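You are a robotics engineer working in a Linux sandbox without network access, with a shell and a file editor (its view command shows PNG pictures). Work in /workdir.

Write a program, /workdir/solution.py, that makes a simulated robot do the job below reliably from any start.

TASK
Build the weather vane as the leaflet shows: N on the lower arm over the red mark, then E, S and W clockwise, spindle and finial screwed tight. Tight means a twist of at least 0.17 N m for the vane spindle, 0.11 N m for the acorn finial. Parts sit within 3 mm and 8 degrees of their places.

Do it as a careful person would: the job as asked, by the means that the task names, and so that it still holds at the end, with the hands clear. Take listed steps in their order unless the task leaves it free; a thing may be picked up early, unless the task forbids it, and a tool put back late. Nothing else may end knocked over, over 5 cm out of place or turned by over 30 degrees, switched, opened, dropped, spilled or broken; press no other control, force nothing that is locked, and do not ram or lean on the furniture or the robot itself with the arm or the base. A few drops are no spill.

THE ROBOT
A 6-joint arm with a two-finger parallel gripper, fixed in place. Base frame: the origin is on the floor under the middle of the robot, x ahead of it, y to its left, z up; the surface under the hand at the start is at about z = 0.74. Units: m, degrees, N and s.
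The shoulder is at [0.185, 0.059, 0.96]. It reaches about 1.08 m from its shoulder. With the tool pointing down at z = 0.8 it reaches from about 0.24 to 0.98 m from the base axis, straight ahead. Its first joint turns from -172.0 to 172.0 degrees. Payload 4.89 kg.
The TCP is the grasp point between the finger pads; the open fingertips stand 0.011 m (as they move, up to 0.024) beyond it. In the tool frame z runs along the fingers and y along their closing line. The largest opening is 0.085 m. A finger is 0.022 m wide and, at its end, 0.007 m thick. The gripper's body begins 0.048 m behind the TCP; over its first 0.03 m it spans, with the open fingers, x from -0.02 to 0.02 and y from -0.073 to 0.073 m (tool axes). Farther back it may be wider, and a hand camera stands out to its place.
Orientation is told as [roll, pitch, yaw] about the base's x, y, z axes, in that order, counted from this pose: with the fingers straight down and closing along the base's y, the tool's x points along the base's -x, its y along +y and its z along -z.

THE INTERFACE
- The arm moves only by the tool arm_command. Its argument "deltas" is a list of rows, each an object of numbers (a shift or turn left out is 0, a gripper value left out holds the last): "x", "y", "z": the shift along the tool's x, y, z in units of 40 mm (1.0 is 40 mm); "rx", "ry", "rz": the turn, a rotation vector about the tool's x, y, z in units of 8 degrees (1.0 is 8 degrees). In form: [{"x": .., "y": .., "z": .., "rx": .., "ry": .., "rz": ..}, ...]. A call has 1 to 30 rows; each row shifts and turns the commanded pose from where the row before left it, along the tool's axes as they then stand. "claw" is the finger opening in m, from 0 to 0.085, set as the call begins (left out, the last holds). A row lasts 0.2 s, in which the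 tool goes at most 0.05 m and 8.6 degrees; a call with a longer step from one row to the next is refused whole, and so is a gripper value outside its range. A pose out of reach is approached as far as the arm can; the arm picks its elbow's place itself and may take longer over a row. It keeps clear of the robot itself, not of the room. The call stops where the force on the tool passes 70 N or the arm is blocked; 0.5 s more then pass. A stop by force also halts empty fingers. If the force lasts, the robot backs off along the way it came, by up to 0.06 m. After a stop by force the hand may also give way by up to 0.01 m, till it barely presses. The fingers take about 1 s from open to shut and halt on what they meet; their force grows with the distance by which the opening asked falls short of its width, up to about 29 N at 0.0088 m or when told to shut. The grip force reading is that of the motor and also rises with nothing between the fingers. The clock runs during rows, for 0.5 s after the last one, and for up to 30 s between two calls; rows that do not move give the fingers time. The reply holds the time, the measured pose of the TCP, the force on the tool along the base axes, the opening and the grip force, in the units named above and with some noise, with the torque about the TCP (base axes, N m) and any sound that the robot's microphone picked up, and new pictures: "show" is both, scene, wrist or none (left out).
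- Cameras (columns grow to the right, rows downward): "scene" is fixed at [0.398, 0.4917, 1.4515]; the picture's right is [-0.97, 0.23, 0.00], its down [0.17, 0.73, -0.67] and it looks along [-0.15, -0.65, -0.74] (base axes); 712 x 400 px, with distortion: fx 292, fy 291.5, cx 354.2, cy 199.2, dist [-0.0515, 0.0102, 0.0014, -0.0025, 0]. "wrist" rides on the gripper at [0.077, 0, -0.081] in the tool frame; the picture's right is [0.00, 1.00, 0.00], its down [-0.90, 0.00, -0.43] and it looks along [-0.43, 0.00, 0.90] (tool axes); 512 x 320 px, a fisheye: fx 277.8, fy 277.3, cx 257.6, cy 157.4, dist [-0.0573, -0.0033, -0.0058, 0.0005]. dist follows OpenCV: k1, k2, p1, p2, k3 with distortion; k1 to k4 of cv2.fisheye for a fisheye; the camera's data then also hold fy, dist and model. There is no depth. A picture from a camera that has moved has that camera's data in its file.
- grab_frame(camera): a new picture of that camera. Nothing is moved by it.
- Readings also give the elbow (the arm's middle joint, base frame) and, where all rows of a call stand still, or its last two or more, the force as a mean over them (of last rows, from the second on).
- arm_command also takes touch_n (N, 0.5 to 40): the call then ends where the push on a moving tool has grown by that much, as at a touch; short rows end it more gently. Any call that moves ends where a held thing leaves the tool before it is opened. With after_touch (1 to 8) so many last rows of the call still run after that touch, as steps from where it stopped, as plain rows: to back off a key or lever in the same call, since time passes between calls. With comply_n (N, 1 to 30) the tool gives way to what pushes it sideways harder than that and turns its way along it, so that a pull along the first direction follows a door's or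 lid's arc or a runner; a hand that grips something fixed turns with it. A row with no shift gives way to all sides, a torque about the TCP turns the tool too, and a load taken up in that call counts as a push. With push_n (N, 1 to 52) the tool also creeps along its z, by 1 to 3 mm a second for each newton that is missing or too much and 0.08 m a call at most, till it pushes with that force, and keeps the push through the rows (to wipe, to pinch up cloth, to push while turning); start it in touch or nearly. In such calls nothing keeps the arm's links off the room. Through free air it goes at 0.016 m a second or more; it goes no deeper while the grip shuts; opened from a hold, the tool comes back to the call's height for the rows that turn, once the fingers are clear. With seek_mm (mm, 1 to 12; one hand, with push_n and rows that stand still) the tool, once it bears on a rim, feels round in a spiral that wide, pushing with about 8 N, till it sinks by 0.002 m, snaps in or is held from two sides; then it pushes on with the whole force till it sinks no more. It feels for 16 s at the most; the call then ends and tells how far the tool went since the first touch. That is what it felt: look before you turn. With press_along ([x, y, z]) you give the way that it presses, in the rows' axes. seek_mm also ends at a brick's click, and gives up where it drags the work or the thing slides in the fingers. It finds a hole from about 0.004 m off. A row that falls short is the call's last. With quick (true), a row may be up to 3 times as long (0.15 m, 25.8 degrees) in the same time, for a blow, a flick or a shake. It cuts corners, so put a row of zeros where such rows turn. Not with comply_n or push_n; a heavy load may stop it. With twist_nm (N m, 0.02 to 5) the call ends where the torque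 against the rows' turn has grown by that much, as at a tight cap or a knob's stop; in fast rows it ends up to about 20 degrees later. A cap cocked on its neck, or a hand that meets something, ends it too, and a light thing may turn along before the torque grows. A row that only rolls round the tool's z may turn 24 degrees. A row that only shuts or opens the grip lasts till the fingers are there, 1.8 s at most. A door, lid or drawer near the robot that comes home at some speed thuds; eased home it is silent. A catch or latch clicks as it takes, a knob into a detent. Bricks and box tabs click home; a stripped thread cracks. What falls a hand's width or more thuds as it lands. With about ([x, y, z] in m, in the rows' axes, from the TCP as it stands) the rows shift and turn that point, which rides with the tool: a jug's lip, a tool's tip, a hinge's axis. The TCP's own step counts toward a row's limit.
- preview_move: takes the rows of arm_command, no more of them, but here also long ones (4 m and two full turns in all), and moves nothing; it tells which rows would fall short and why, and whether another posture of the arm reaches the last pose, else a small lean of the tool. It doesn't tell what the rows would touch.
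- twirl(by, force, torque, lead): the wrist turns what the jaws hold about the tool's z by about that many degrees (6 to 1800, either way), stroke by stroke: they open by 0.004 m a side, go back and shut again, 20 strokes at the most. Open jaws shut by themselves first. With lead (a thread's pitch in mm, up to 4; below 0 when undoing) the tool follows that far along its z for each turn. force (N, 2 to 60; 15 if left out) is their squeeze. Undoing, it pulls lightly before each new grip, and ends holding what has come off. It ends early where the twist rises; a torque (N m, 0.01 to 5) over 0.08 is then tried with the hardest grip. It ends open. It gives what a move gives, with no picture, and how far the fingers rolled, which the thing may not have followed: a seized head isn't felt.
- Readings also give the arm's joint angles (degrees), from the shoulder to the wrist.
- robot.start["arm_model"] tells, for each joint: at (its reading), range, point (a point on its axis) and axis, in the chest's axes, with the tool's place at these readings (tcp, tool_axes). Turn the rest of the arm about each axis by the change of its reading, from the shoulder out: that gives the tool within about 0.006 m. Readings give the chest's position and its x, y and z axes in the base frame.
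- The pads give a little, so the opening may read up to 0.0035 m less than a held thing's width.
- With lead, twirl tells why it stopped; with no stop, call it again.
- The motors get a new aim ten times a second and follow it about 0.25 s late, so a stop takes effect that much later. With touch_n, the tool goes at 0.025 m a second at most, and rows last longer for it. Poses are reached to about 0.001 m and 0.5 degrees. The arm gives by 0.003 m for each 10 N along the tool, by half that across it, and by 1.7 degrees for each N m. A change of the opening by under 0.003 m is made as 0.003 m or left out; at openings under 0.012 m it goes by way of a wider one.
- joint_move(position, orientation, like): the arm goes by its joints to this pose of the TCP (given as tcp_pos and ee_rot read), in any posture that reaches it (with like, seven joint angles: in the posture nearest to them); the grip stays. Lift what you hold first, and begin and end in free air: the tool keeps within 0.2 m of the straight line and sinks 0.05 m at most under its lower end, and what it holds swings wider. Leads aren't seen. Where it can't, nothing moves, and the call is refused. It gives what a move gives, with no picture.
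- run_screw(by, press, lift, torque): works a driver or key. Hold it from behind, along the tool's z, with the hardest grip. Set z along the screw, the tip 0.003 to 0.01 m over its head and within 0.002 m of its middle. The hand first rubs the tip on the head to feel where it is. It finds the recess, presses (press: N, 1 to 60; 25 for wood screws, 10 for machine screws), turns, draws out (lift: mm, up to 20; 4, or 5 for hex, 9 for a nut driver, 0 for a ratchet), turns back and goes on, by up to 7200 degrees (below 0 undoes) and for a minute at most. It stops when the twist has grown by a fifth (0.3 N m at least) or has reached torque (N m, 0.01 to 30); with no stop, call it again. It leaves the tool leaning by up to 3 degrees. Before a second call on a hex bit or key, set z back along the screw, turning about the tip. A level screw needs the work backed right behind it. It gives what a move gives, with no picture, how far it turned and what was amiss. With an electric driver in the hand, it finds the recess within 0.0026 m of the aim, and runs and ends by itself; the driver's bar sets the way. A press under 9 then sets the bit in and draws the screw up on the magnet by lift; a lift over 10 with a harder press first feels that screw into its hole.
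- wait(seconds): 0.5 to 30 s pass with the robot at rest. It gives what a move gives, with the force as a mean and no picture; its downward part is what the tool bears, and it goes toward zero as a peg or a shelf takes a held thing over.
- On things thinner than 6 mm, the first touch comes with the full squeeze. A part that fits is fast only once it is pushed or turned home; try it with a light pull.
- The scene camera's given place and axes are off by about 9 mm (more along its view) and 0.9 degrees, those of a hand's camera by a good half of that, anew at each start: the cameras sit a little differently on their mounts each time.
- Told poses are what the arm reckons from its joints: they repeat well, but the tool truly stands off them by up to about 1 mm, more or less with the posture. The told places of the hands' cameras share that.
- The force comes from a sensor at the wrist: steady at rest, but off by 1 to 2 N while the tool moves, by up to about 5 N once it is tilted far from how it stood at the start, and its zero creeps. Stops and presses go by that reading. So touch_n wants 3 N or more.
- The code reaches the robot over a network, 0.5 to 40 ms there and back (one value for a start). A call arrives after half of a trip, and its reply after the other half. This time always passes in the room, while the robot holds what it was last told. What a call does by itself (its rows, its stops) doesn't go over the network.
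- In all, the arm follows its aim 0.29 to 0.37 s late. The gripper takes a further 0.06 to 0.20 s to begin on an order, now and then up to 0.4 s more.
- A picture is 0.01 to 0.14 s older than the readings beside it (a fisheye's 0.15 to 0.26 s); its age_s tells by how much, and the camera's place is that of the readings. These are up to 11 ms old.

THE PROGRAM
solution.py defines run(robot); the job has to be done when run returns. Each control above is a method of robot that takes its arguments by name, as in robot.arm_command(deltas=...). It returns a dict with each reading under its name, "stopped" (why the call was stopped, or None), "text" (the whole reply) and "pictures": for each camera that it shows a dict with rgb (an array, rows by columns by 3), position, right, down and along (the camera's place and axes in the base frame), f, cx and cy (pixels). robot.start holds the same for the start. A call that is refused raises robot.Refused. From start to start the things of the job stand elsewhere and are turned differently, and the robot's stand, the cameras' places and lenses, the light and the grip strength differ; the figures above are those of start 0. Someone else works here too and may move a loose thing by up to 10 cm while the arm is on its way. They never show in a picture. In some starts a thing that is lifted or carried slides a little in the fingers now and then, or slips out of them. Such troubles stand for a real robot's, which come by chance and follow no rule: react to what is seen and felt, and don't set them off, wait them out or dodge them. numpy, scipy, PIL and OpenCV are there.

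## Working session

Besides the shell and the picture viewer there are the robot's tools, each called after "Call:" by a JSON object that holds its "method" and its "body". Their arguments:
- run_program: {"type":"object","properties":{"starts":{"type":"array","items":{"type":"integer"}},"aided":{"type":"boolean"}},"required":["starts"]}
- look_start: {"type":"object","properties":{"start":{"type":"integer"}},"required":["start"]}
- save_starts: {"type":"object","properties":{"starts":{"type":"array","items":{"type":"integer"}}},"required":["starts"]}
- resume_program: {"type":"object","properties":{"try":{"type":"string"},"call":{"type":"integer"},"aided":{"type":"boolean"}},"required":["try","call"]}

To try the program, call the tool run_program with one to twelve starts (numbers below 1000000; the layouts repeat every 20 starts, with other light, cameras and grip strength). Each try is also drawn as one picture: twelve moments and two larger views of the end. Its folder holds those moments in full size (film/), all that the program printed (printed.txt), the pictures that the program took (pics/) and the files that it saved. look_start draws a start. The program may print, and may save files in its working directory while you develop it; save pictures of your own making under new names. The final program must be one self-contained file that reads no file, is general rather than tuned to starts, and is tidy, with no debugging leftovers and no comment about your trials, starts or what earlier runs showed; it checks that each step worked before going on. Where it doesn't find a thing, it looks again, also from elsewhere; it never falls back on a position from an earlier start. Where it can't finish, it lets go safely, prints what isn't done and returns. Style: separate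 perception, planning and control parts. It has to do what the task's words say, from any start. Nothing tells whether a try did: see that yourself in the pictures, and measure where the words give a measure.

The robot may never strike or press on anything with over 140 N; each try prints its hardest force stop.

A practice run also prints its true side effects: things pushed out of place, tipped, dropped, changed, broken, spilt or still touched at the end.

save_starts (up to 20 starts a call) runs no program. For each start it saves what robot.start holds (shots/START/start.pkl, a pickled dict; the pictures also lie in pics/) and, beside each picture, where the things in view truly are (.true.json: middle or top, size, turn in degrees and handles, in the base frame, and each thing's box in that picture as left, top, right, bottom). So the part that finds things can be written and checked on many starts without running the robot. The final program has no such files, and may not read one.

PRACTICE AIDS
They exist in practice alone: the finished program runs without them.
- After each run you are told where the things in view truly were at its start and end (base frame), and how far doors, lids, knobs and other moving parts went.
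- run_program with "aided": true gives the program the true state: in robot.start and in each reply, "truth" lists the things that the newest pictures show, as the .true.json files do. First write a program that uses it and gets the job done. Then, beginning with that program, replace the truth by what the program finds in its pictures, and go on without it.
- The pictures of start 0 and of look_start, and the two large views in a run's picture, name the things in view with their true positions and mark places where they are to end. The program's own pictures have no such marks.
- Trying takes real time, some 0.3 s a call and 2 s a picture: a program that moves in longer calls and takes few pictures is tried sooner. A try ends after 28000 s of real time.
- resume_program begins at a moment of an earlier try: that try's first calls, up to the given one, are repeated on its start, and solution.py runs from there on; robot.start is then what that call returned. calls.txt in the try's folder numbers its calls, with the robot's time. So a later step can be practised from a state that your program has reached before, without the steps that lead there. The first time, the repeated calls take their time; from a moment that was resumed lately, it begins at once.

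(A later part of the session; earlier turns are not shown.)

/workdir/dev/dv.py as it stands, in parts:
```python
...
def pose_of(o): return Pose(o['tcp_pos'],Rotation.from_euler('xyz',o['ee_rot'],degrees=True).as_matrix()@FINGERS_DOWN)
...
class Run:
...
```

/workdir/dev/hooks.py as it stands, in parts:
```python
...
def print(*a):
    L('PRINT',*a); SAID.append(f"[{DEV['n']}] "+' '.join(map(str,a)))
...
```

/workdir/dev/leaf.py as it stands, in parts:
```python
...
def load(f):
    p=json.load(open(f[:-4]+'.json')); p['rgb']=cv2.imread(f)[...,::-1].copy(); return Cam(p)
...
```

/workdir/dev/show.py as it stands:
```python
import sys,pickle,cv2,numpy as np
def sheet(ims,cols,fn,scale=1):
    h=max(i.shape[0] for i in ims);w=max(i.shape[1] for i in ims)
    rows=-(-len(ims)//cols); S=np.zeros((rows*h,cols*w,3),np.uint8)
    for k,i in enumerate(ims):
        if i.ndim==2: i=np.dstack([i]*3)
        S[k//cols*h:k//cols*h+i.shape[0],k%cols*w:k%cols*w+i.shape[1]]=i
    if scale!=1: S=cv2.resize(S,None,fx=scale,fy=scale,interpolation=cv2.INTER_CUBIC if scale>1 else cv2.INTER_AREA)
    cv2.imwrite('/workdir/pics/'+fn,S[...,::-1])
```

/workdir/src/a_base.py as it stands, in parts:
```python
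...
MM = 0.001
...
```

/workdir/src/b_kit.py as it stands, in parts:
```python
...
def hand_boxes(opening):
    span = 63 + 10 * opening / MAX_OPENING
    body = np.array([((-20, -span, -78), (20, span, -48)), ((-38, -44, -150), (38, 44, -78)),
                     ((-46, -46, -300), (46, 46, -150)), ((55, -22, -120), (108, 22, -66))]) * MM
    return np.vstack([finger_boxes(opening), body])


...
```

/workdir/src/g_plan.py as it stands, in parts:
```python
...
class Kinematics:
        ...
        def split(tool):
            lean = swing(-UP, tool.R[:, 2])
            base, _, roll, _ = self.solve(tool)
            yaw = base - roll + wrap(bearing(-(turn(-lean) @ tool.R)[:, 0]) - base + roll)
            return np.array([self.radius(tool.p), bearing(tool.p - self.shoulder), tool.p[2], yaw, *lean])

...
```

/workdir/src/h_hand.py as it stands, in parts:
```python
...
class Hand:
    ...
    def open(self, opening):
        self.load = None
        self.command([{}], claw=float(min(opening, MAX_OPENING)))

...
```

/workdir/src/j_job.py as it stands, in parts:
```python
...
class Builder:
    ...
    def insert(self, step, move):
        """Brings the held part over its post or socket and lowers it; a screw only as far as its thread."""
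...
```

```bash
cd /workdir; cat dev/hooks.py dev/dv.py dev/ed.py dev/lg.sh; ls runs | tail -40; ls dev
```

```text
# ---- development only ----
import pickle, time, sys, traceback, builtins
NAMES={'vane foot':FOOT,'iron skirt':SKIRT,'large copper ball':LARGE_BALL,'wide brass collar':COLLAR,'compass arm':ARM,'iron washer':WASHER,'small copper ball':SMALL_BALL,'small brass ring':RING,'vane arrow':ARROW,'east letter':EAST,'north letter':NORTH,'west letter':WEST,'south letter':SOUTH,'vane spindle':SPINDLE,'acorn finial':FINIAL}
DEV=dict(calls=[],events=[],n=0,truth=[],depth=0,t0=time.time())
LOGF=open('log.txt','w')
def L(*a):
    c=DEV['calls'][-1]['r']['clock'] if DEV['calls'] else 0
    LOGF.write(f"{DEV['n']:4d} {c:6.0f} "+'  '*DEV['depth']+' '.join(map(str,a))+'\n'); LOGF.flush()
SAID=[]
def print(*a):
    L('PRINT',*a); SAID.append(f"[{DEV['n']}] "+' '.join(map(str,a)))
class Rec:
    def __init__(s,r): s.r=r; s.start=r.start; s.Refused=r.Refused
    def __getattr__(s,name):
        def f(**k):
            if time.time()-DEV['t0']>DEV.get('cap',4200) or len(SAID)>DEV.get('most',7): raise RuntimeError('cap')
            o=getattr(s.r,name)(**k); DEV['n']+=1
            r={a:b for a,b in o.items() if a not in('pictures','text','chest axes','chest position')}
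            r['pictures']={c:{a:b for a,b in p.items() if a!='rgb'} for c,p in o.get('pictures',{}).items()}
            DEV['calls'].append(dict(name=name,k={a:(b if a!='deltas' else len(b)) for a,b in k.items()},r=r))
            if o.get('truth'): DEV['truth']=o['truth']
            if o.get('sound'): L('SOUND',o['sound'])
            ex=[l for l in o['text'].split('\n') if not l.startswith(('clock','tcp_pos','ee_rot','contact_force','mean force','ft_torque','width','grasp_force','joint','elbow','chest'))and l.strip()]
            if (ex and 'show' not in k) or 'push_n' in k or k.get('claw')==0: L('.',name,{a:b for a,b in k.items() if a not in('deltas','press_along')},o['tcp_pos'],'w',o['width'],'F',o['contact_force'],' | '.join(ex)[:200])
            return o
        return f
def short(x):
    if isinstance(x,Thing):
        s=f"{x.kind.name}@{np.round((x.middle-(0,0,TABLE_Z))*1000).astype(int).tolist()}y{x.pose.yaw:.0f}l{x.pose.lean:.0f}"
        c=[u for u in DEV['truth'] if NAMES.get(u['name']) is x.kind]
        if c:
            u=min(c,key=lambda u:np.linalg.norm(u['centre']-x.middle)); s+=f"<err{np.round((x.middle-u['centre'])*1000,1).tolist()} y{u['yaw']:.0f} l{u['tilt']}>"
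        return s
    if isinstance(x,Pose): return f"P{np.round(x.p*1000,1).tolist()}y{x.yaw:.1f}l{x.lean:.0f}"
    if isinstance(x,Step): return x.kind.name
    if isinstance(x,Kind): return x.name
    if isinstance(x,Grasp): return f"G({short(x.tool)} w{x.width*1000:.0f}/{x.opening*1000:.0f} c{x.cost:.1f})"
    if isinstance(x,Move): return f"M({short(x.grasp)} -> {short(x.goal)} s{x.short*1000:.0f})"
    if isinstance(x,Picture): return f"pic{x.n}"
    if isinstance(x,Verdict): return f"V(v{x.in_view:.2f} c{x.contrast:.2f} s{x.support:.2f})"
    if isinstance(x,(list,tuple)): return '['+' '.join(map(short,x))+']'
    if isinstance(x,np.ndarray): return str(np.round(x,3).tolist()) if x.size<8 else '..'
    if isinstance(x,float): return f'{x:.4g}'
    if isinstance(x,(Space,Bench)): return ''
    return str(x)
def plain(t): return None if t is None else (t.kind.name,t.pose.p,t.pose.R)
def state(b): return dict(table=b.table,foot=None if b.foot is None else (b.foot.p,b.foot.R),fixed=[plain(t) for t in b.fixed],loose=[plain(t) for t in b.loose],built=[STEPS.index(s) for s in b.built],facing=b.facing)
def trace(cls,name,enter=False,keep=False,after=None):
    f=getattr(cls,name)
    def g(self,*a,**k):
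        t=time.time()
        if keep:
            DEV['events'].append(dict(name=name,n=DEV['n'],state=state(DEV['b'].bench),args=[[p.n for p in x] if isinstance(x,list) and x and isinstance(x[0],Picture) else x.n if isinstance(x,Picture) else plain(x) if isinstance(x,Thing) else STEPS.index(x) if isinstance(x,Step) else [plain(y) if isinstance(y,Thing) else y for y in x] if isinstance(x,list) else None if isinstance(x,(Space,Grasp,Move,Kind,Pose)) else x for x in a]))
        if enter: L(name,*map(short,a)); DEV['depth']+=1
        try: r=f(self,*a,**k)
        finally:
            if enter: DEV['depth']-=1
        if not enter: L(name,*[short(x)[:150] for x in a],'=>',short(r),after(self) if after else '',f'({time.time()-t:.1f}s)')
        return r
    setattr(cls,name,g)
_pic=Hand.picture
PICS={}
def _picture(self):
    p=_pic(self); p.n=DEV['n']; PICS[p.n]=dict(tool=(p.tool.p,p.tool.R),opening=p.opening,load=plain(p.load)); return p
Hand.picture=_picture
for n in ('complete','set_aside','pick','insert','put_down','screw','tighten','recover','clear_the_way','reseat','put_back','point_north'): trace(Builder,n,True,n in('complete','set_aside'))
for n in ('survey','look_around','relocate_foot','read_letters'): trace(Scout,n,True)
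for n in ('examine',): trace(Scout,n)
for n in ('move_to_vane',): trace(Builder,n)
for n in ('feel','twist'): trace(Hand,n,after=lambda h:short(h.pose)+str(h.reply['contact_force']))
for n in ('track_foot','find_foot'): trace(Bench,n,keep=True,after=lambda b:short(b.vane()[:1]))
trace(Bench,'last_look',keep=True); trace(Bench,'seen_on_vane',keep=True,after=lambda b:short(b.verdict))
trace(Bench,'update',keep=True,after=lambda b:'missing '+short(b.missing()))
_search=Sighting.search
def _s(self,kinds,*a):
    r=_search(self,kinds,*a)
    for t in r: L('  found',short(t))
    return r
Sighting.search=_s
_way=Planner.way
def _w(self,*a):
    r=_way(self,*a)
    if self.spare<-0.002: L('TIGHT WAY',round(self.spare*1000),short(a[0]),short(a[1]))
    return r
Planner.way=_w
_cal=calibrate
def calibrate(*a):
    r=_cal(*a); L('calibrate',short(r)); return r
_init=Builder.__init__
def _i(self,r): _init(self,r); DEV['b']=self
Builder.__init__=_i
_run=run
def run(robot):
    try: _run(Rec(robot))
    except Exception: L(traceback.format_exc()); builtins.print(traceback.format_exc()[-300:] if 'RuntimeError' not in traceback.format_exc() else 'cap')
    b=DEV['b']
    pickle.dump(dict(calls=DEV['calls'],events=DEV['events'],pics=PICS,mount=b.scout.mount_error,wood=b.scout.wood,end=state(b.bench),start={k:v for k,v in robot.start.items() if k!='pictures'}),open('log.pkl','wb'))
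    builtins.print(f"built {len(b.bench.built)} calls {DEV['n']} pics {len(PICS)} {time.time()-DEV['t0']:.0f}s; "+' / '.join(SAID)[:400])
import sys,pickle,glob,time,os
sys.path.insert(0,'/workdir/dev')
from show import sheet
for f in sorted(glob.glob('/workdir/src/[a-z]_*.py')): exec(compile(open(f).read(),f,'exec'))
np.set_printoptions(precision=2,suppress=True,linewidth=170)
def pose_of(o): return Pose(o['tcp_pos'],Rotation.from_euler('xyz',o['ee_rot'],degrees=True).as_matrix()@FINGERS_DOWN)
def pics_of(L,err=np.zeros(6),margin=18,wood=None):
    P=[Picture(l['pic'],pose_of(l['o']),l['o']['width']) for l in L]
    for p in P: p.mount(err,margin)
    if wood is None: wood=wood_colour(P[5:10] if len(P)>10 else P)
    for p in P: p.develop(wood)
    return P
def overlay(p,things,k=2,gam=0.7,mask=True):
    im=cv2.resize(np.uint8(255*(p.rgb/255)**gam),None,fx=k,fy=k,interpolation=cv2.INTER_CUBIC)
    if mask:
        c,_=cv2.findContours(cv2.resize(np.uint8(p.free),None,fx=k,fy=k,interpolation=cv2.INTER_NEAREST),cv2.RETR_LIST,cv2.CHAIN_APPROX_NONE); cv2.drawContours(im,c,-1,(255,0,255),1)
    for t in things:
        if not p.faces(t): continue
        for _,uv in contours(p.camera,t.kind.pieces,t.pose):
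            cv2.polylines(im,[np.int32(((uv+0.5)*k-0.5)*16)],False,(0,255,255),1,cv2.LINE_AA,4)
    return im

def grid(im,m,step=0.01):
    im=np.ascontiguousarray(np.uint8(np.clip(im,0,255)))
    k=int(round(step/m.cell))
    im[::k,::k]=(0,255,255); im[1::k*5,::k*5]=(255,0,0);im[::k*5,1::k*5]=(255,0,0)
    return im
NAMES={'vane foot':FOOT,'iron skirt':SKIRT,'large copper ball':LARGE_BALL,'wide brass collar':COLLAR,'compass arm':ARM,'iron washer':WASHER,'small copper ball':SMALL_BALL,'small brass ring':RING,'vane arrow':ARROW,'east letter':EAST,'north letter':NORTH,'west letter':WEST,'south letter':SOUTH,'vane spindle':SPINDLE,'acorn finial':FINIAL}
PARTS=[SKIRT,LARGE_BALL,COLLAR,ARM,ARM,WASHER,SPINDLE,*LETTERS,SMALL_BALL,RING,ARROW,RING,FINIAL]
def compare(found,truth):
    out=[]
    for t in found:
        c=[u for u in truth if NAMES.get(u['name']) is t.kind]
        if not c: out.append(f"{t.kind.name[-6:]}:?f{getattr(t,'fill',0):.2f}"); continue
        u=min(c,key=lambda u:np.linalg.norm(u['centre']-t.middle)); e=(t.middle-u['centre'])*1000
        y=wrap(t.pose.yaw-u['yaw']); y=0 if t.kind.round and t.pose.lean<20 else (wrap(2*y)/2 if t.kind in(ARM,WEST) else y)
        bad=np.abs(e).max()>3 or abs(y)>4 or abs(t.pose.lean-u['tilt'])>4
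        out.append((f"**{t.kind.name}:{e.round(0)} y{y:.0f} l{t.pose.lean:.0f}/{u['tilt']}" if bad else f"{t.kind.name[-6:]}:{np.abs(e).max():.1f}")+f" f{getattr(t,'fill',0):.2f}")
    return ' | '.join(out)
KINDS={k.name:k for k in PARTS+[FOOT,LEAFLET,*FIXTURES]}
def unplain(t): return None if t is None else Thing(KINDS[t[0]],Pose(t[1],t[2]))
class Run:
    def __init__(s,name):
        s.dir=glob.glob(f'/workdir/runs/{name}*')[0] if not os.path.isdir(f'/workdir/runs/{name}') else f'/workdir/runs/{name}'
        s.d=pickle.load(open(s.dir+'/log.pkl','rb')); s.cache={}
        s.files=dict(zip(sorted(s.d['pics']),sorted(glob.glob(s.dir+'/pics/*_wrist.png'),key=lambda f:int(os.path.basename(f).split('_')[0]))[-len(s.d['pics']):]))
    def pic(s,n):
        if n not in s.cache:
            m=s.d['pics'][n]; data=dict(s.d['calls'][n-1]['r']['pictures']['wrist']); data['rgb']=cv2.imread(s.files[n])[...,::-1]
            p=Picture(data,Pose(*m['tool']),m['opening'],unplain(m['load'])); p.mount(s.d['mount'],10); p.develop(s.d['wood']); p.n=n; s.cache[n]=p
        return s.cache[n]
    def bench(s,st):
        b=Bench(); b.table=st['table']; b.foot=None if st['foot'] is None else Pose(*st['foot']); b.fixed=[unplain(t) for t in st['fixed']]; b.loose=[unplain(t) for t in st['loose']]; b.built=[STEPS[i] for i in st['built']]; b.facing=st['facing']; return b
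    def events(s,name): return [e for e in s.d['events'] if e['name']==name]
    def truth(s,n=None):
        T={}
        for c in s.d['calls'][:n]:
            for t in c['r'].get('truth') or []: T[(t['name'],tuple(np.round(t['centre'],2)))]=t
        return list(T.values())
    def update(s,e):
        b=s.bench(e['state']); P=[s.pic(n) for n in e['args'][0]]
        D=[t for t in b.loose+b.fixed if len(e['args'])>2 and any(t.kind.name==u[0] and np.allclose(t.pose.p,u[1]) for u in e['args'][2])]
        b.update(P,e['args'][1],D); return b,P
def crop(a,uv,r=40,k=3):
    a=np.pad(a,((r,r),(r,r))+((0,0),)*(a.ndim-2)); u,v=np.int32(np.clip(uv,0,(511,319))); return np.uint8(np.clip(cv2.resize(a[v:v+2*r,u:u+2*r],None,fx=k,fy=k,interpolation=cv2.INTER_CUBIC),0,255))
def zoom(p,c,things=(),r=40,k=4,tones=True):
    uv=p.camera.project(np.array(c)); im=overlay(p,things,k=k); u,v=np.int32(np.clip(uv,0,(511,319)))
    im=np.pad(im,((r*k,r*k),(r*k,r*k),(0,0)))[v*k:(v+2*r)*k,u*k:(u+2*r)*k]
    return [im]+[crop(np.dstack([p.tone('brass')+p.tone('copper')*.5,p.tone('pale'),p.tone('iron')])*255,uv,r,k)]*tones

def truths(r,n):
    T=[]
    for c in r.d['calls'][max(0,n-70):n][::-1]:
        for t in c['r'].get('truth') or []:
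            if not any(u['name']==t['name'] and (np.linalg.norm(np.subtract(u['centre'],t['centre']))<.02 or t['name'] not in('compass arm','small brass ring')) for u in T): T.append(t)
    return T
def sub(f,a,b,n=1):
    p='/workdir/src/'+f; s=open(p).read(); assert s.count(a)>=1,(f,a); assert n==0 or s.count(a)==n,(f,a,s.count(a)); open(p,'w').write(s.replace(a,b))
def between(f,a,b,new):
    p='/workdir/src/'+f; s=open(p).read(); i=s.index(a); j=s.index(b,i+1) if b else len(s); open(p,'w').write(s[:i]+new+s[j:])
#!/bin/bash
# lg.sh run from to : compact log
awk -v a=${2:-0} -v b=${3:-99999} '$1>=a && $1<=b' /workdir/runs/$1/log.txt | grep -v -E "^ *[0-9]+ +[0-9]+ +(update|examine|move_to_vane .*=> M|\. arm_command \{'touch_n)" | sed -E 's/ +/ /g; s/\([0-9.]+s\)//; s/; the commanded pose.*//; s/arm_command //; s/stopped in row [0-9]+: //' | cut -c1-${4:-190}
014_start5
014_start7
014_start8
014_start9
015_start11
015_start3
016_start2
016_start9
017_start2
017_start3
017_start4
017_start5
018_start2
019_start0
019_start1
019_start10
019_start11
019_start12
019_start3
019_start4
019_start5
019_start6
019_start7
019_start8
019_start9
020_start1
020_start11
020_start3
020_start6
020_start7
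020_start8
020_start9
021_start12
021_start13
021_start14
021_start15
021_start16
021_start17
021_start18
021_start19
cal.pkl
cal1.py
cal2.py
col1.py
col2.py
col_lib.py
det0.pkl
det1.pkl
det1.py
det10.pkl
det11.pkl
det13.pkl
det14.pkl
det16.pkl
det2.pkl
det5.pkl
det7.pkl
det8.pkl
det9.pkl
dv.py
ed.py
exp_tight.py
hooks.py
kin.py
last.sh
leaf.py
leaf2.py
lg.sh
meas.py
o1.txt
o2.txt
only_survey.py
show.py
t.py
tw.py
tw2.py
x1.py
x2.py
x3.py
x4.py
x5.py
x6.py
x7.py
xlib.py
xsk.py
```

```bash
cd /workdir; ls runs/021_start16 runs/021_start16/film | head -40; grep -n "met something" runs/021_start16/log.txt; cat dev/show.py; python -c "
from PIL import Image;import glob
for f in glob.glob('runs/021_start16/film/*')[:3]: print(f, Image.open(f).size)"
```

```text
runs/021_start16:
calls.txt
film
film.png
log.pkl
log.txt
pics
printed.txt
solution.py

runs/021_start16/film:
00_0s.png
01_40s.png
02_92s.png
03_170s.png
04_254s.png
05_359s.png
06_561s.png
07_831s.png
08_1026s.png
09_1200s.png
10_1480s.png
11_1756s.png
43:  81    188 PRINT The iron skirt: the fingers met something on their way down.
352: 518   1270 PRINT The small brass ring: the fingers met something on their way down.
364: 534   1312 PRINT The small brass ring: the fingers met something on their way down.
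import sys,pickle,cv2,numpy as np
def sheet(ims,cols,fn,scale=1):
    h=max(i.shape[0] for i in ims);w=max(i.shape[1] for i in ims)
    rows=-(-len(ims)//cols); S=np.zeros((rows*h,cols*w,3),np.uint8)
    for k,i in enumerate(ims):
        if i.ndim==2: i=np.dstack([i]*3)
        S[k//cols*h:k//cols*h+i.shape[0],k%cols*w:k%cols*w+i.shape[1]]=i
    if scale!=1: S=cv2.resize(S,None,fx=scale,fy=scale,interpolation=cv2.INTER_CUBIC if scale>1 else cv2.INTER_AREA)
    cv2.imwrite('/workdir/pics/'+fn,S[...,::-1])
runs/021_start16/film/08_1026s.png (640, 400)
runs/021_start16/film/06_561s.png (640, 400)
runs/021_start16/film/05_359s.png (640, 400)
```

```bash
cd /workdir; dev/lg.sh 021_start16 60 100; dev/lg.sh 021_start16 505 545; python -c "
import sys;sys.path.insert(0,'dev')
from show import *
import glob
ims=[cv2.imread(f)[...,::-1] for f in sorted(glob.glob('runs/021_start16/film/*'))]
sheet([ims[i] for i in (0,3,5,7,9,10)],2,'a.png',1.3)"
```

```text
 67 123 track_foot [pic37 pic39 pic41 pic43 pic45 pic47 pic49 pic51 pic53 pic55 pic57 pic59 pic61 pic63 pic65 pic67] => True [foot@[413, -352, 63]y-134l0<err[0.8, 0.2, -0.3] y-134 l0>] 
 67 123 found letter rack@[626, -118, 12]y66l0
 67 123 found cradle@[824, -179, 6]y-132l0
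 67 123 found peg block@[480, -586, 16]y-152l0
 67 123 found compass arm@[500, -237, 10]y133l0<err[0.6, -0.4, 0.0] y-47 l0>
 67 123 found compass arm@[926, -134, 19]y42l5<err[2.0, -1.1, 0.1] y42 l5>
 67 123 found iron skirt@[626, -380, 11]y1l0<err[1.2, -1.0, 0.0] y-19 l0>
 67 123 found vane arrow@[462, -684, 28]y-45l0<err[1.0, -0.7, -0.0] y-45 l0>
 67 123 found large copper ball@[190, -446, 21]y0l0<err[0.6, -0.9, 0.0] y-109 l0>
 67 123 found iron washer@[413, -188, 4]y-0l0<err[0.7, -0.6, 0.0] y119 l0>
 67 123 found small copper ball@[338, -270, 14]y-0l0<err[1.0, -0.5, 0.0] y-153 l0>
 67 123 found acorn finial@[311, -436, 12]y141l83
 67 123 found spindle@[349, -661, 53]y5l0<err[1.2, -1.1, -0.5] y-97 l0>
 67 123 found wide brass collar@[248, -383, 8]y2l0<err[0.9, -1.1, -0.5] y-147 l0>
 67 123 found letter W@[612, -150, 41]y66l0<err[0.8, -0.4, 0.5] y-114 l0>
 67 123 found small brass ring@[549, -470, 4]y0l0<err[1.1, -1.0, 0.0] y132 l0>
 67 123 found small brass ring@[428, -533, 4]y-0l0<err[0.8, -1.0, 0.0] y132 l0>
 67 123 found letter E@[668, -22, 40]y-114l0<err[0.8, -1.2, 0.3] y-114 l0>
 67 123 found letter N@[640, -86, 40]y-114l0<err[1.0, -0.2, 0.2] y-114 l0>
 67 123 found letter S@[584, -215, 41]y-113l0<err[0.7, -0.6, 0.5] y-114 l0>
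 67 123 read_letters
 73 162 found letter W@[611, -150, 40]y-113l0<err[0.4, -0.2, 0.2] y-114 l0>
 73 162 found letter N@[639, -86, 41]y-114l0<err[0.2, 0.1, 0.5] y-114 l0>
 73 162 found letter E@[667, -22, 41]y-114l0<err[0.2, -0.6, 0.7] y-114 l0>
 73 162 found letter S@[584, -215, 40]y-112l0<err[0.6, -0.5, -0.0] y-114 l0>
 73 162 complete iron skirt
 77 176 found iron skirt@[626, -380, 11]y-0l0<err[0.8, -1.0, 0.0] y-19 l0>
 77 176 pick iron skirt@[626, -380, 11]y-0l0<err[0.8, -1.0, 0.0] y-19 l0> G(P[625.8, -380.0, 761.4]y135.0l180 w52/70 c0.0)
 79 184 last_look iron skirt@[626, -380, 11]y-0l0<err[0.8, -1.0, 0.0] y-19 l0> pic79 => P[0.4, -0.3, 0.0]y-0.0l0 
 81 188 feel P[626.2, -380.3, 761.4]y135.0l180 5 => False P[626.4, -380.2, 764.0]y134.7l179[0.5, 1.6, 1.2] 
 81 188 PRINT The iron skirt: the fingers met something on their way down.
 81 188 recover iron skirt
 83 192 look_around [0.626, -0.38, 0.764]
 89 203 found iron skirt@[624, -436, 11]y1l0<err[1.2, -0.9, 0.0] y-23 l0>
 89 203 complete iron skirt
 93 213 found iron skirt@[624, -436, 11]y0l0<err[1.1, -0.7, 0.0] y-23 l0>
 93 213 pick iron skirt@[624, -436, 11]y0l0<err[1.1, -0.7, 0.0] y-23 l0> G(P[624.1, -435.7, 761.4]y135.1l180 w52/70 c0.0)
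 95 220 last_look iron skirt@[624, -436, 11]y0l0<err[1.1, -0.7, 0.0] y-23 l0> pic95 => P[0.4, 0.1, 0.0]y0.0l0 
 97 224 feel P[624.5, -435.6, 761.4]y135.1l180 5 => True P[624.6, -435.9, 761.5]y135.3l180[0.4, 0.4, 0.0] 
 98 227 . {'claw': 0.0} [0.6246, -0.436, 0.7617] w 0.052 F [0.4, 0.9, 2.9] 
 99 228 insert iron skirt M(G(P[624.1, -435.7, 761.4]y135.1l180 w52/70 c0.0) -> P[412.8, -351.8, 752.2]y-14.2l0 s48)
 510 1244 track_foot [pic508 pic510] => True [foot@[413, -351, 63]y-134l0<err[1.0, 0.5, -0.3] y-134 l0>] 
 510 1244 seen_on_vane small copper ball [pic508 pic510] => small copper ball@[413, -350, 160]y-134l0<err[1.2, 0.5, -0.0] y-169 l0> V(v1.00 c0.76 s0.82) 
 510 1244 complete small brass ring
 514 1255 found small brass ring@[549, -470, 4]y0l0<err[0.6, -0.5, 0.0] y132 l0>
 514 1255 pick small brass ring@[549, -470, 4]y0l0<err[0.6, -0.5, 0.0] y132 l0> G(P[548.6, -469.5, 765.4]y-29.6l180 w20/38 c0.8)
 517 1269 last_look small brass ring@[549, -470, 4]y0l0<err[0.6, -0.5, 0.0] y132 l0> pic517 => P[-0.7, 0.1, 0.0]y0.0l0 
 518 1270 PRINT The small brass ring: the fingers met something on their way down.
 518 1270 recover small brass ring
 520 1273 look_around [0.549, -0.47, 0.824]
 526 1286 complete small brass ring
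 530 1296 found small brass ring@[549, -469, 4]y-0l0<err[0.9, -0.4, 0.0] y132 l0>
 530 1296 pick small brass ring@[549, -469, 4]y-0l0<err[0.9, -0.4, 0.0] y132 l0> G(P[548.9, -469.4, 765.4]y-15.4l180 w20/38 c1.0)
 533 1311 last_look small brass ring@[549, -469, 4]y-0l0<err[0.9, -0.4, 0.0] y132 l0> pic533 => P[-0.7, -0.3, 0.0]y-0.0l0 
 534 1312 PRINT The small brass ring: the fingers met something on their way down.
 534 1312 recover small brass ring
 536 1315 look_around [0.549, -0.47, 0.824]
 542 1327 complete small brass ring
```

View /workdir/pics/a.png

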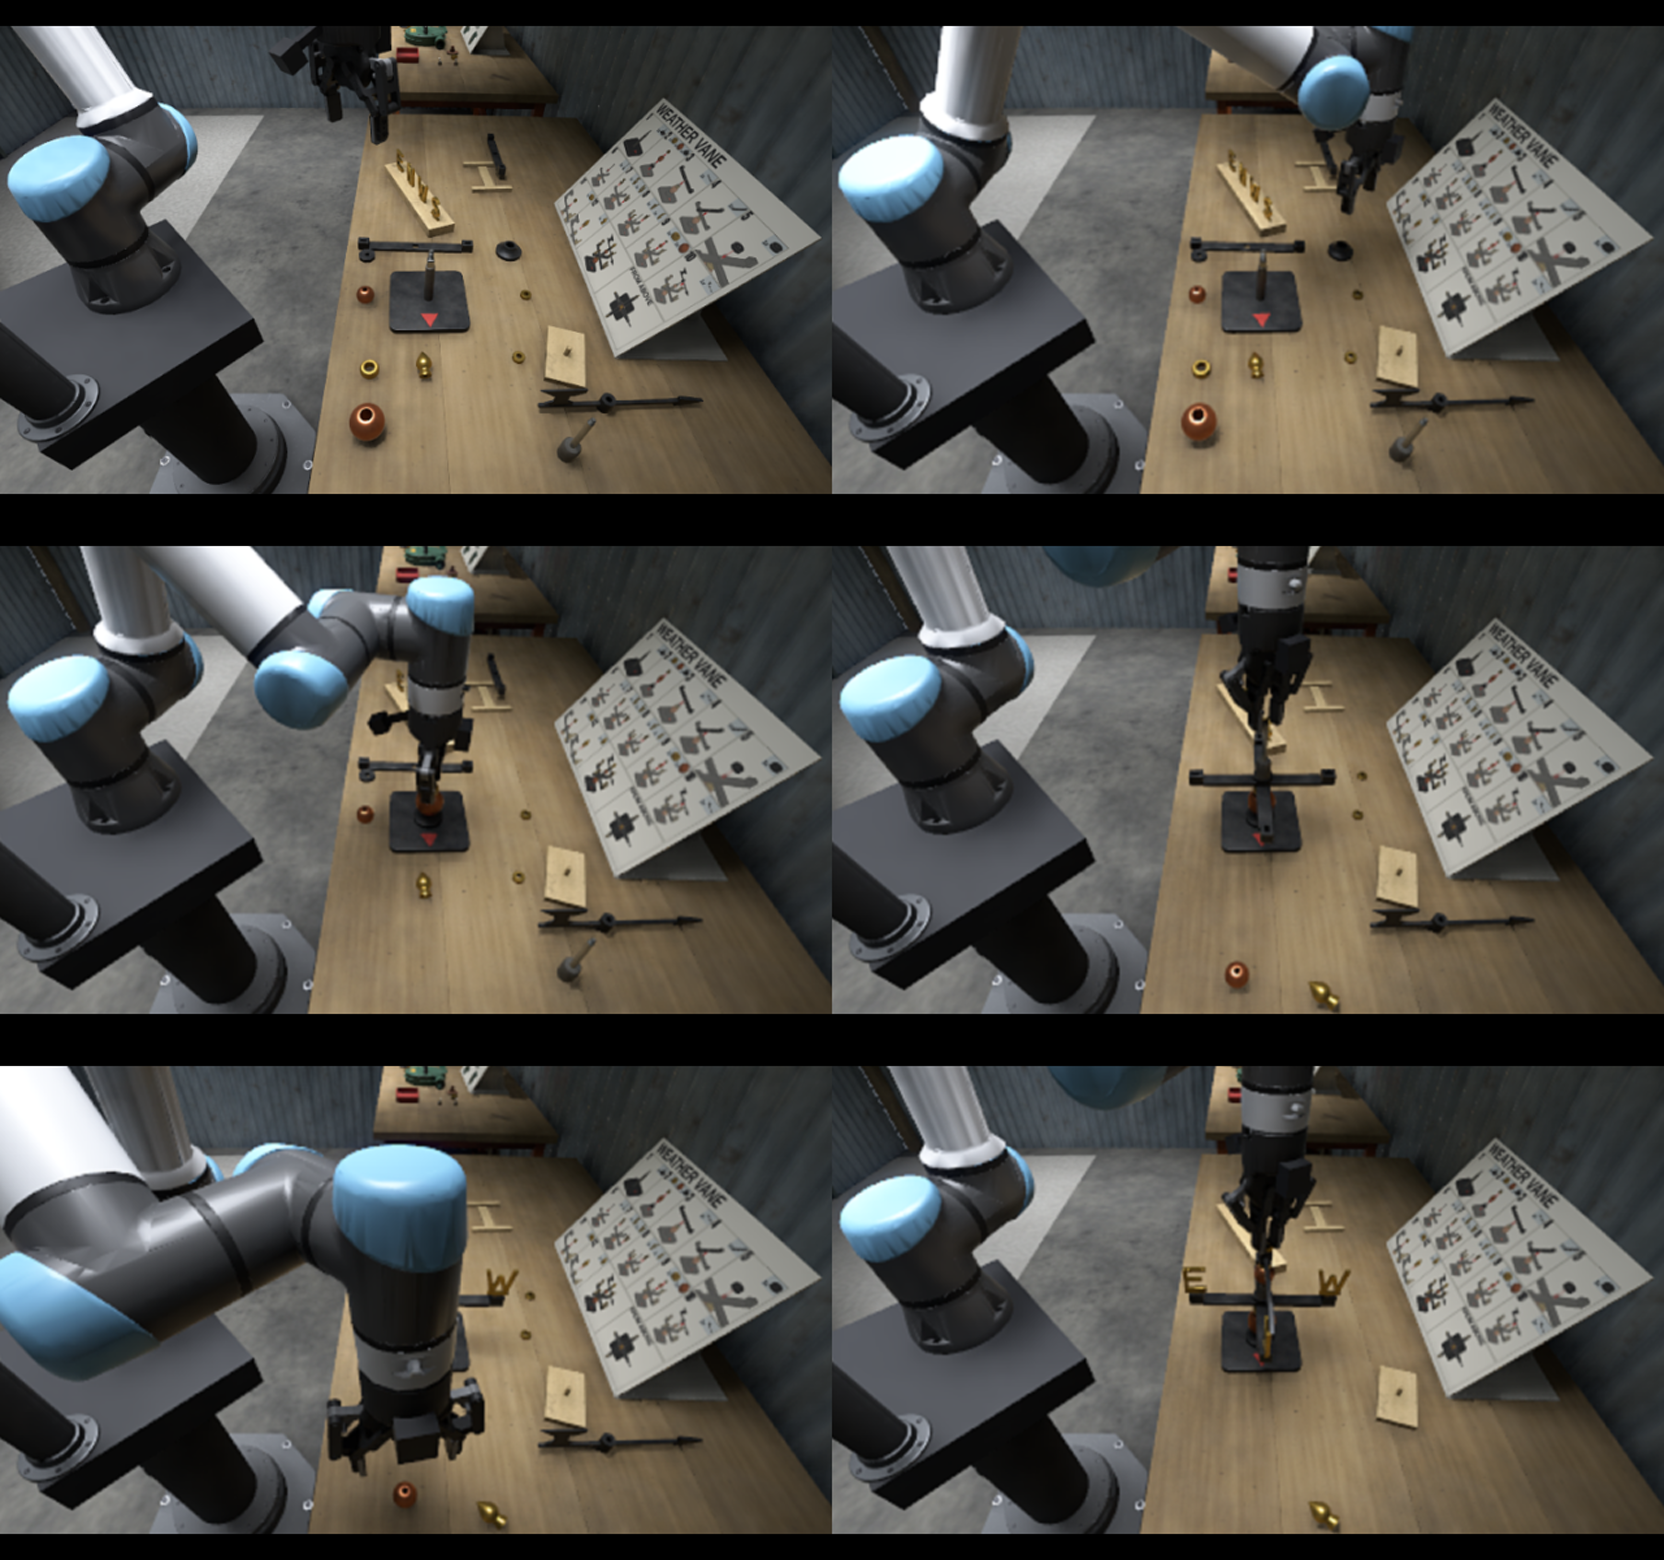

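```bash
cd /workdir; ls runs/021_start16/pics | head -4; cat runs/021_start16/pics/000_scene.json; cat > dev/x8.py <<'E'
from dv import *
import json
r=Run('021_start16')
J=json.load(open(r.dir+'/pics/000_scene.json'))
R=np.array([J['right'],J['down'],J['along']]).T; P=np.array(J['position'])
def proj(pts):
    q=(pts-P)@R
    K=np.array([[J['f'],0,J['cx']],[0,J['fy'],J['cy']],[0,0,1]])
    return cv2.projectPoints(q,np.zeros(3),np.zeros(3),K,np.array(J['dist']))[0][:,0]
ims=[]
BACK=np.array([((-66,-22,-112),(-36,22,-66))])*MM
for f in sorted(glob.glob(r.dir+'/film/*')):
    t=float(f.split('_')[-1][:-5])
    c=min(r.d['calls'],key=lambda c:abs(c['r']['clock']-t))['r']
    tool=pose_of(c)
    im=cv2.imread(f)[20:380,:,::-1]; k=5
    im=cv2.resize(np.uint8(255*(im/255)**0.55),(712*k,400*k),interpolation=cv2.INTER_CUBIC)
    for b in np.vstack([hand_boxes(c['width'])[-4:],BACK]):
        C=np.array(list(product(*b.T))); uv=(proj(tool(C))+.5)*k
        for i in range(8):
            for j in (1,2,4):
                if not i&j: cv2.line(im,tuple(np.int32(uv[i])),tuple(np.int32(uv[i|j])),(0,255,255),1)
    u,v=np.int32(proj(tool([(0,0,-.08)]))[0]*k)
    ims.append(np.pad(im,((250,250),(250,250),(0,0)))[max(v,0):max(v,0)+500,max(u,0):max(u,0)+500]); print(f,c['clock'],tool.yaw)
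sheet(ims,4,'a.png')
E
cd dev; OMP_NUM_THREADS=1 python x8.py
```

```text
000_scene.json
000_scene.png
000_wrist.json
000_wrist.png
{"position": [0.0567, -0.6434, 1.2921], "right": [0.6998, -0.7143, 0.0], "down": [-0.4878, -0.4779, -0.7305], "along": [0.5218, 0.5112, -0.6829], "f": 330.9, "cx": 354.2, "cy": 199.2, "fy": 330.2, "dist": [-0.0515, 0.0102, 0.0014, -0.0025, 0], "model": "radial", "age_s": 0.108}/workdir/runs/021_start16/film/00_0s.png 1.5 179.9
/workdir/runs/021_start16/film/01_40s.png 40.3 64.9
/workdir/runs/021_start16/film/02_92s.png 92.0 141.4
/workdir/runs/021_start16/film/03_170s.png 170.4 96.3
/workdir/runs/021_start16/film/04_254s.png 254.2 120.8
/workdir/runs/021_start16/film/05_359s.png 359.3 120.9
/workdir/runs/021_start16/film/06_561s.png 561.4 135.50000000000003
/workdir/runs/021_start16/film/07_831s.png 831.1 79.49999999999999
/workdir/runs/021_start16/film/08_1026s.png 1025.8 -134.0
/workdir/runs/021_start16/film/09_1200s.png 1200.0 54.99999999999999
/workdir/runs/021_start16/film/10_1480s.png 1479.7 75.6
/workdir/runs/021_start16/film/11_1756s.png 1756.3 160.60000000000002
```

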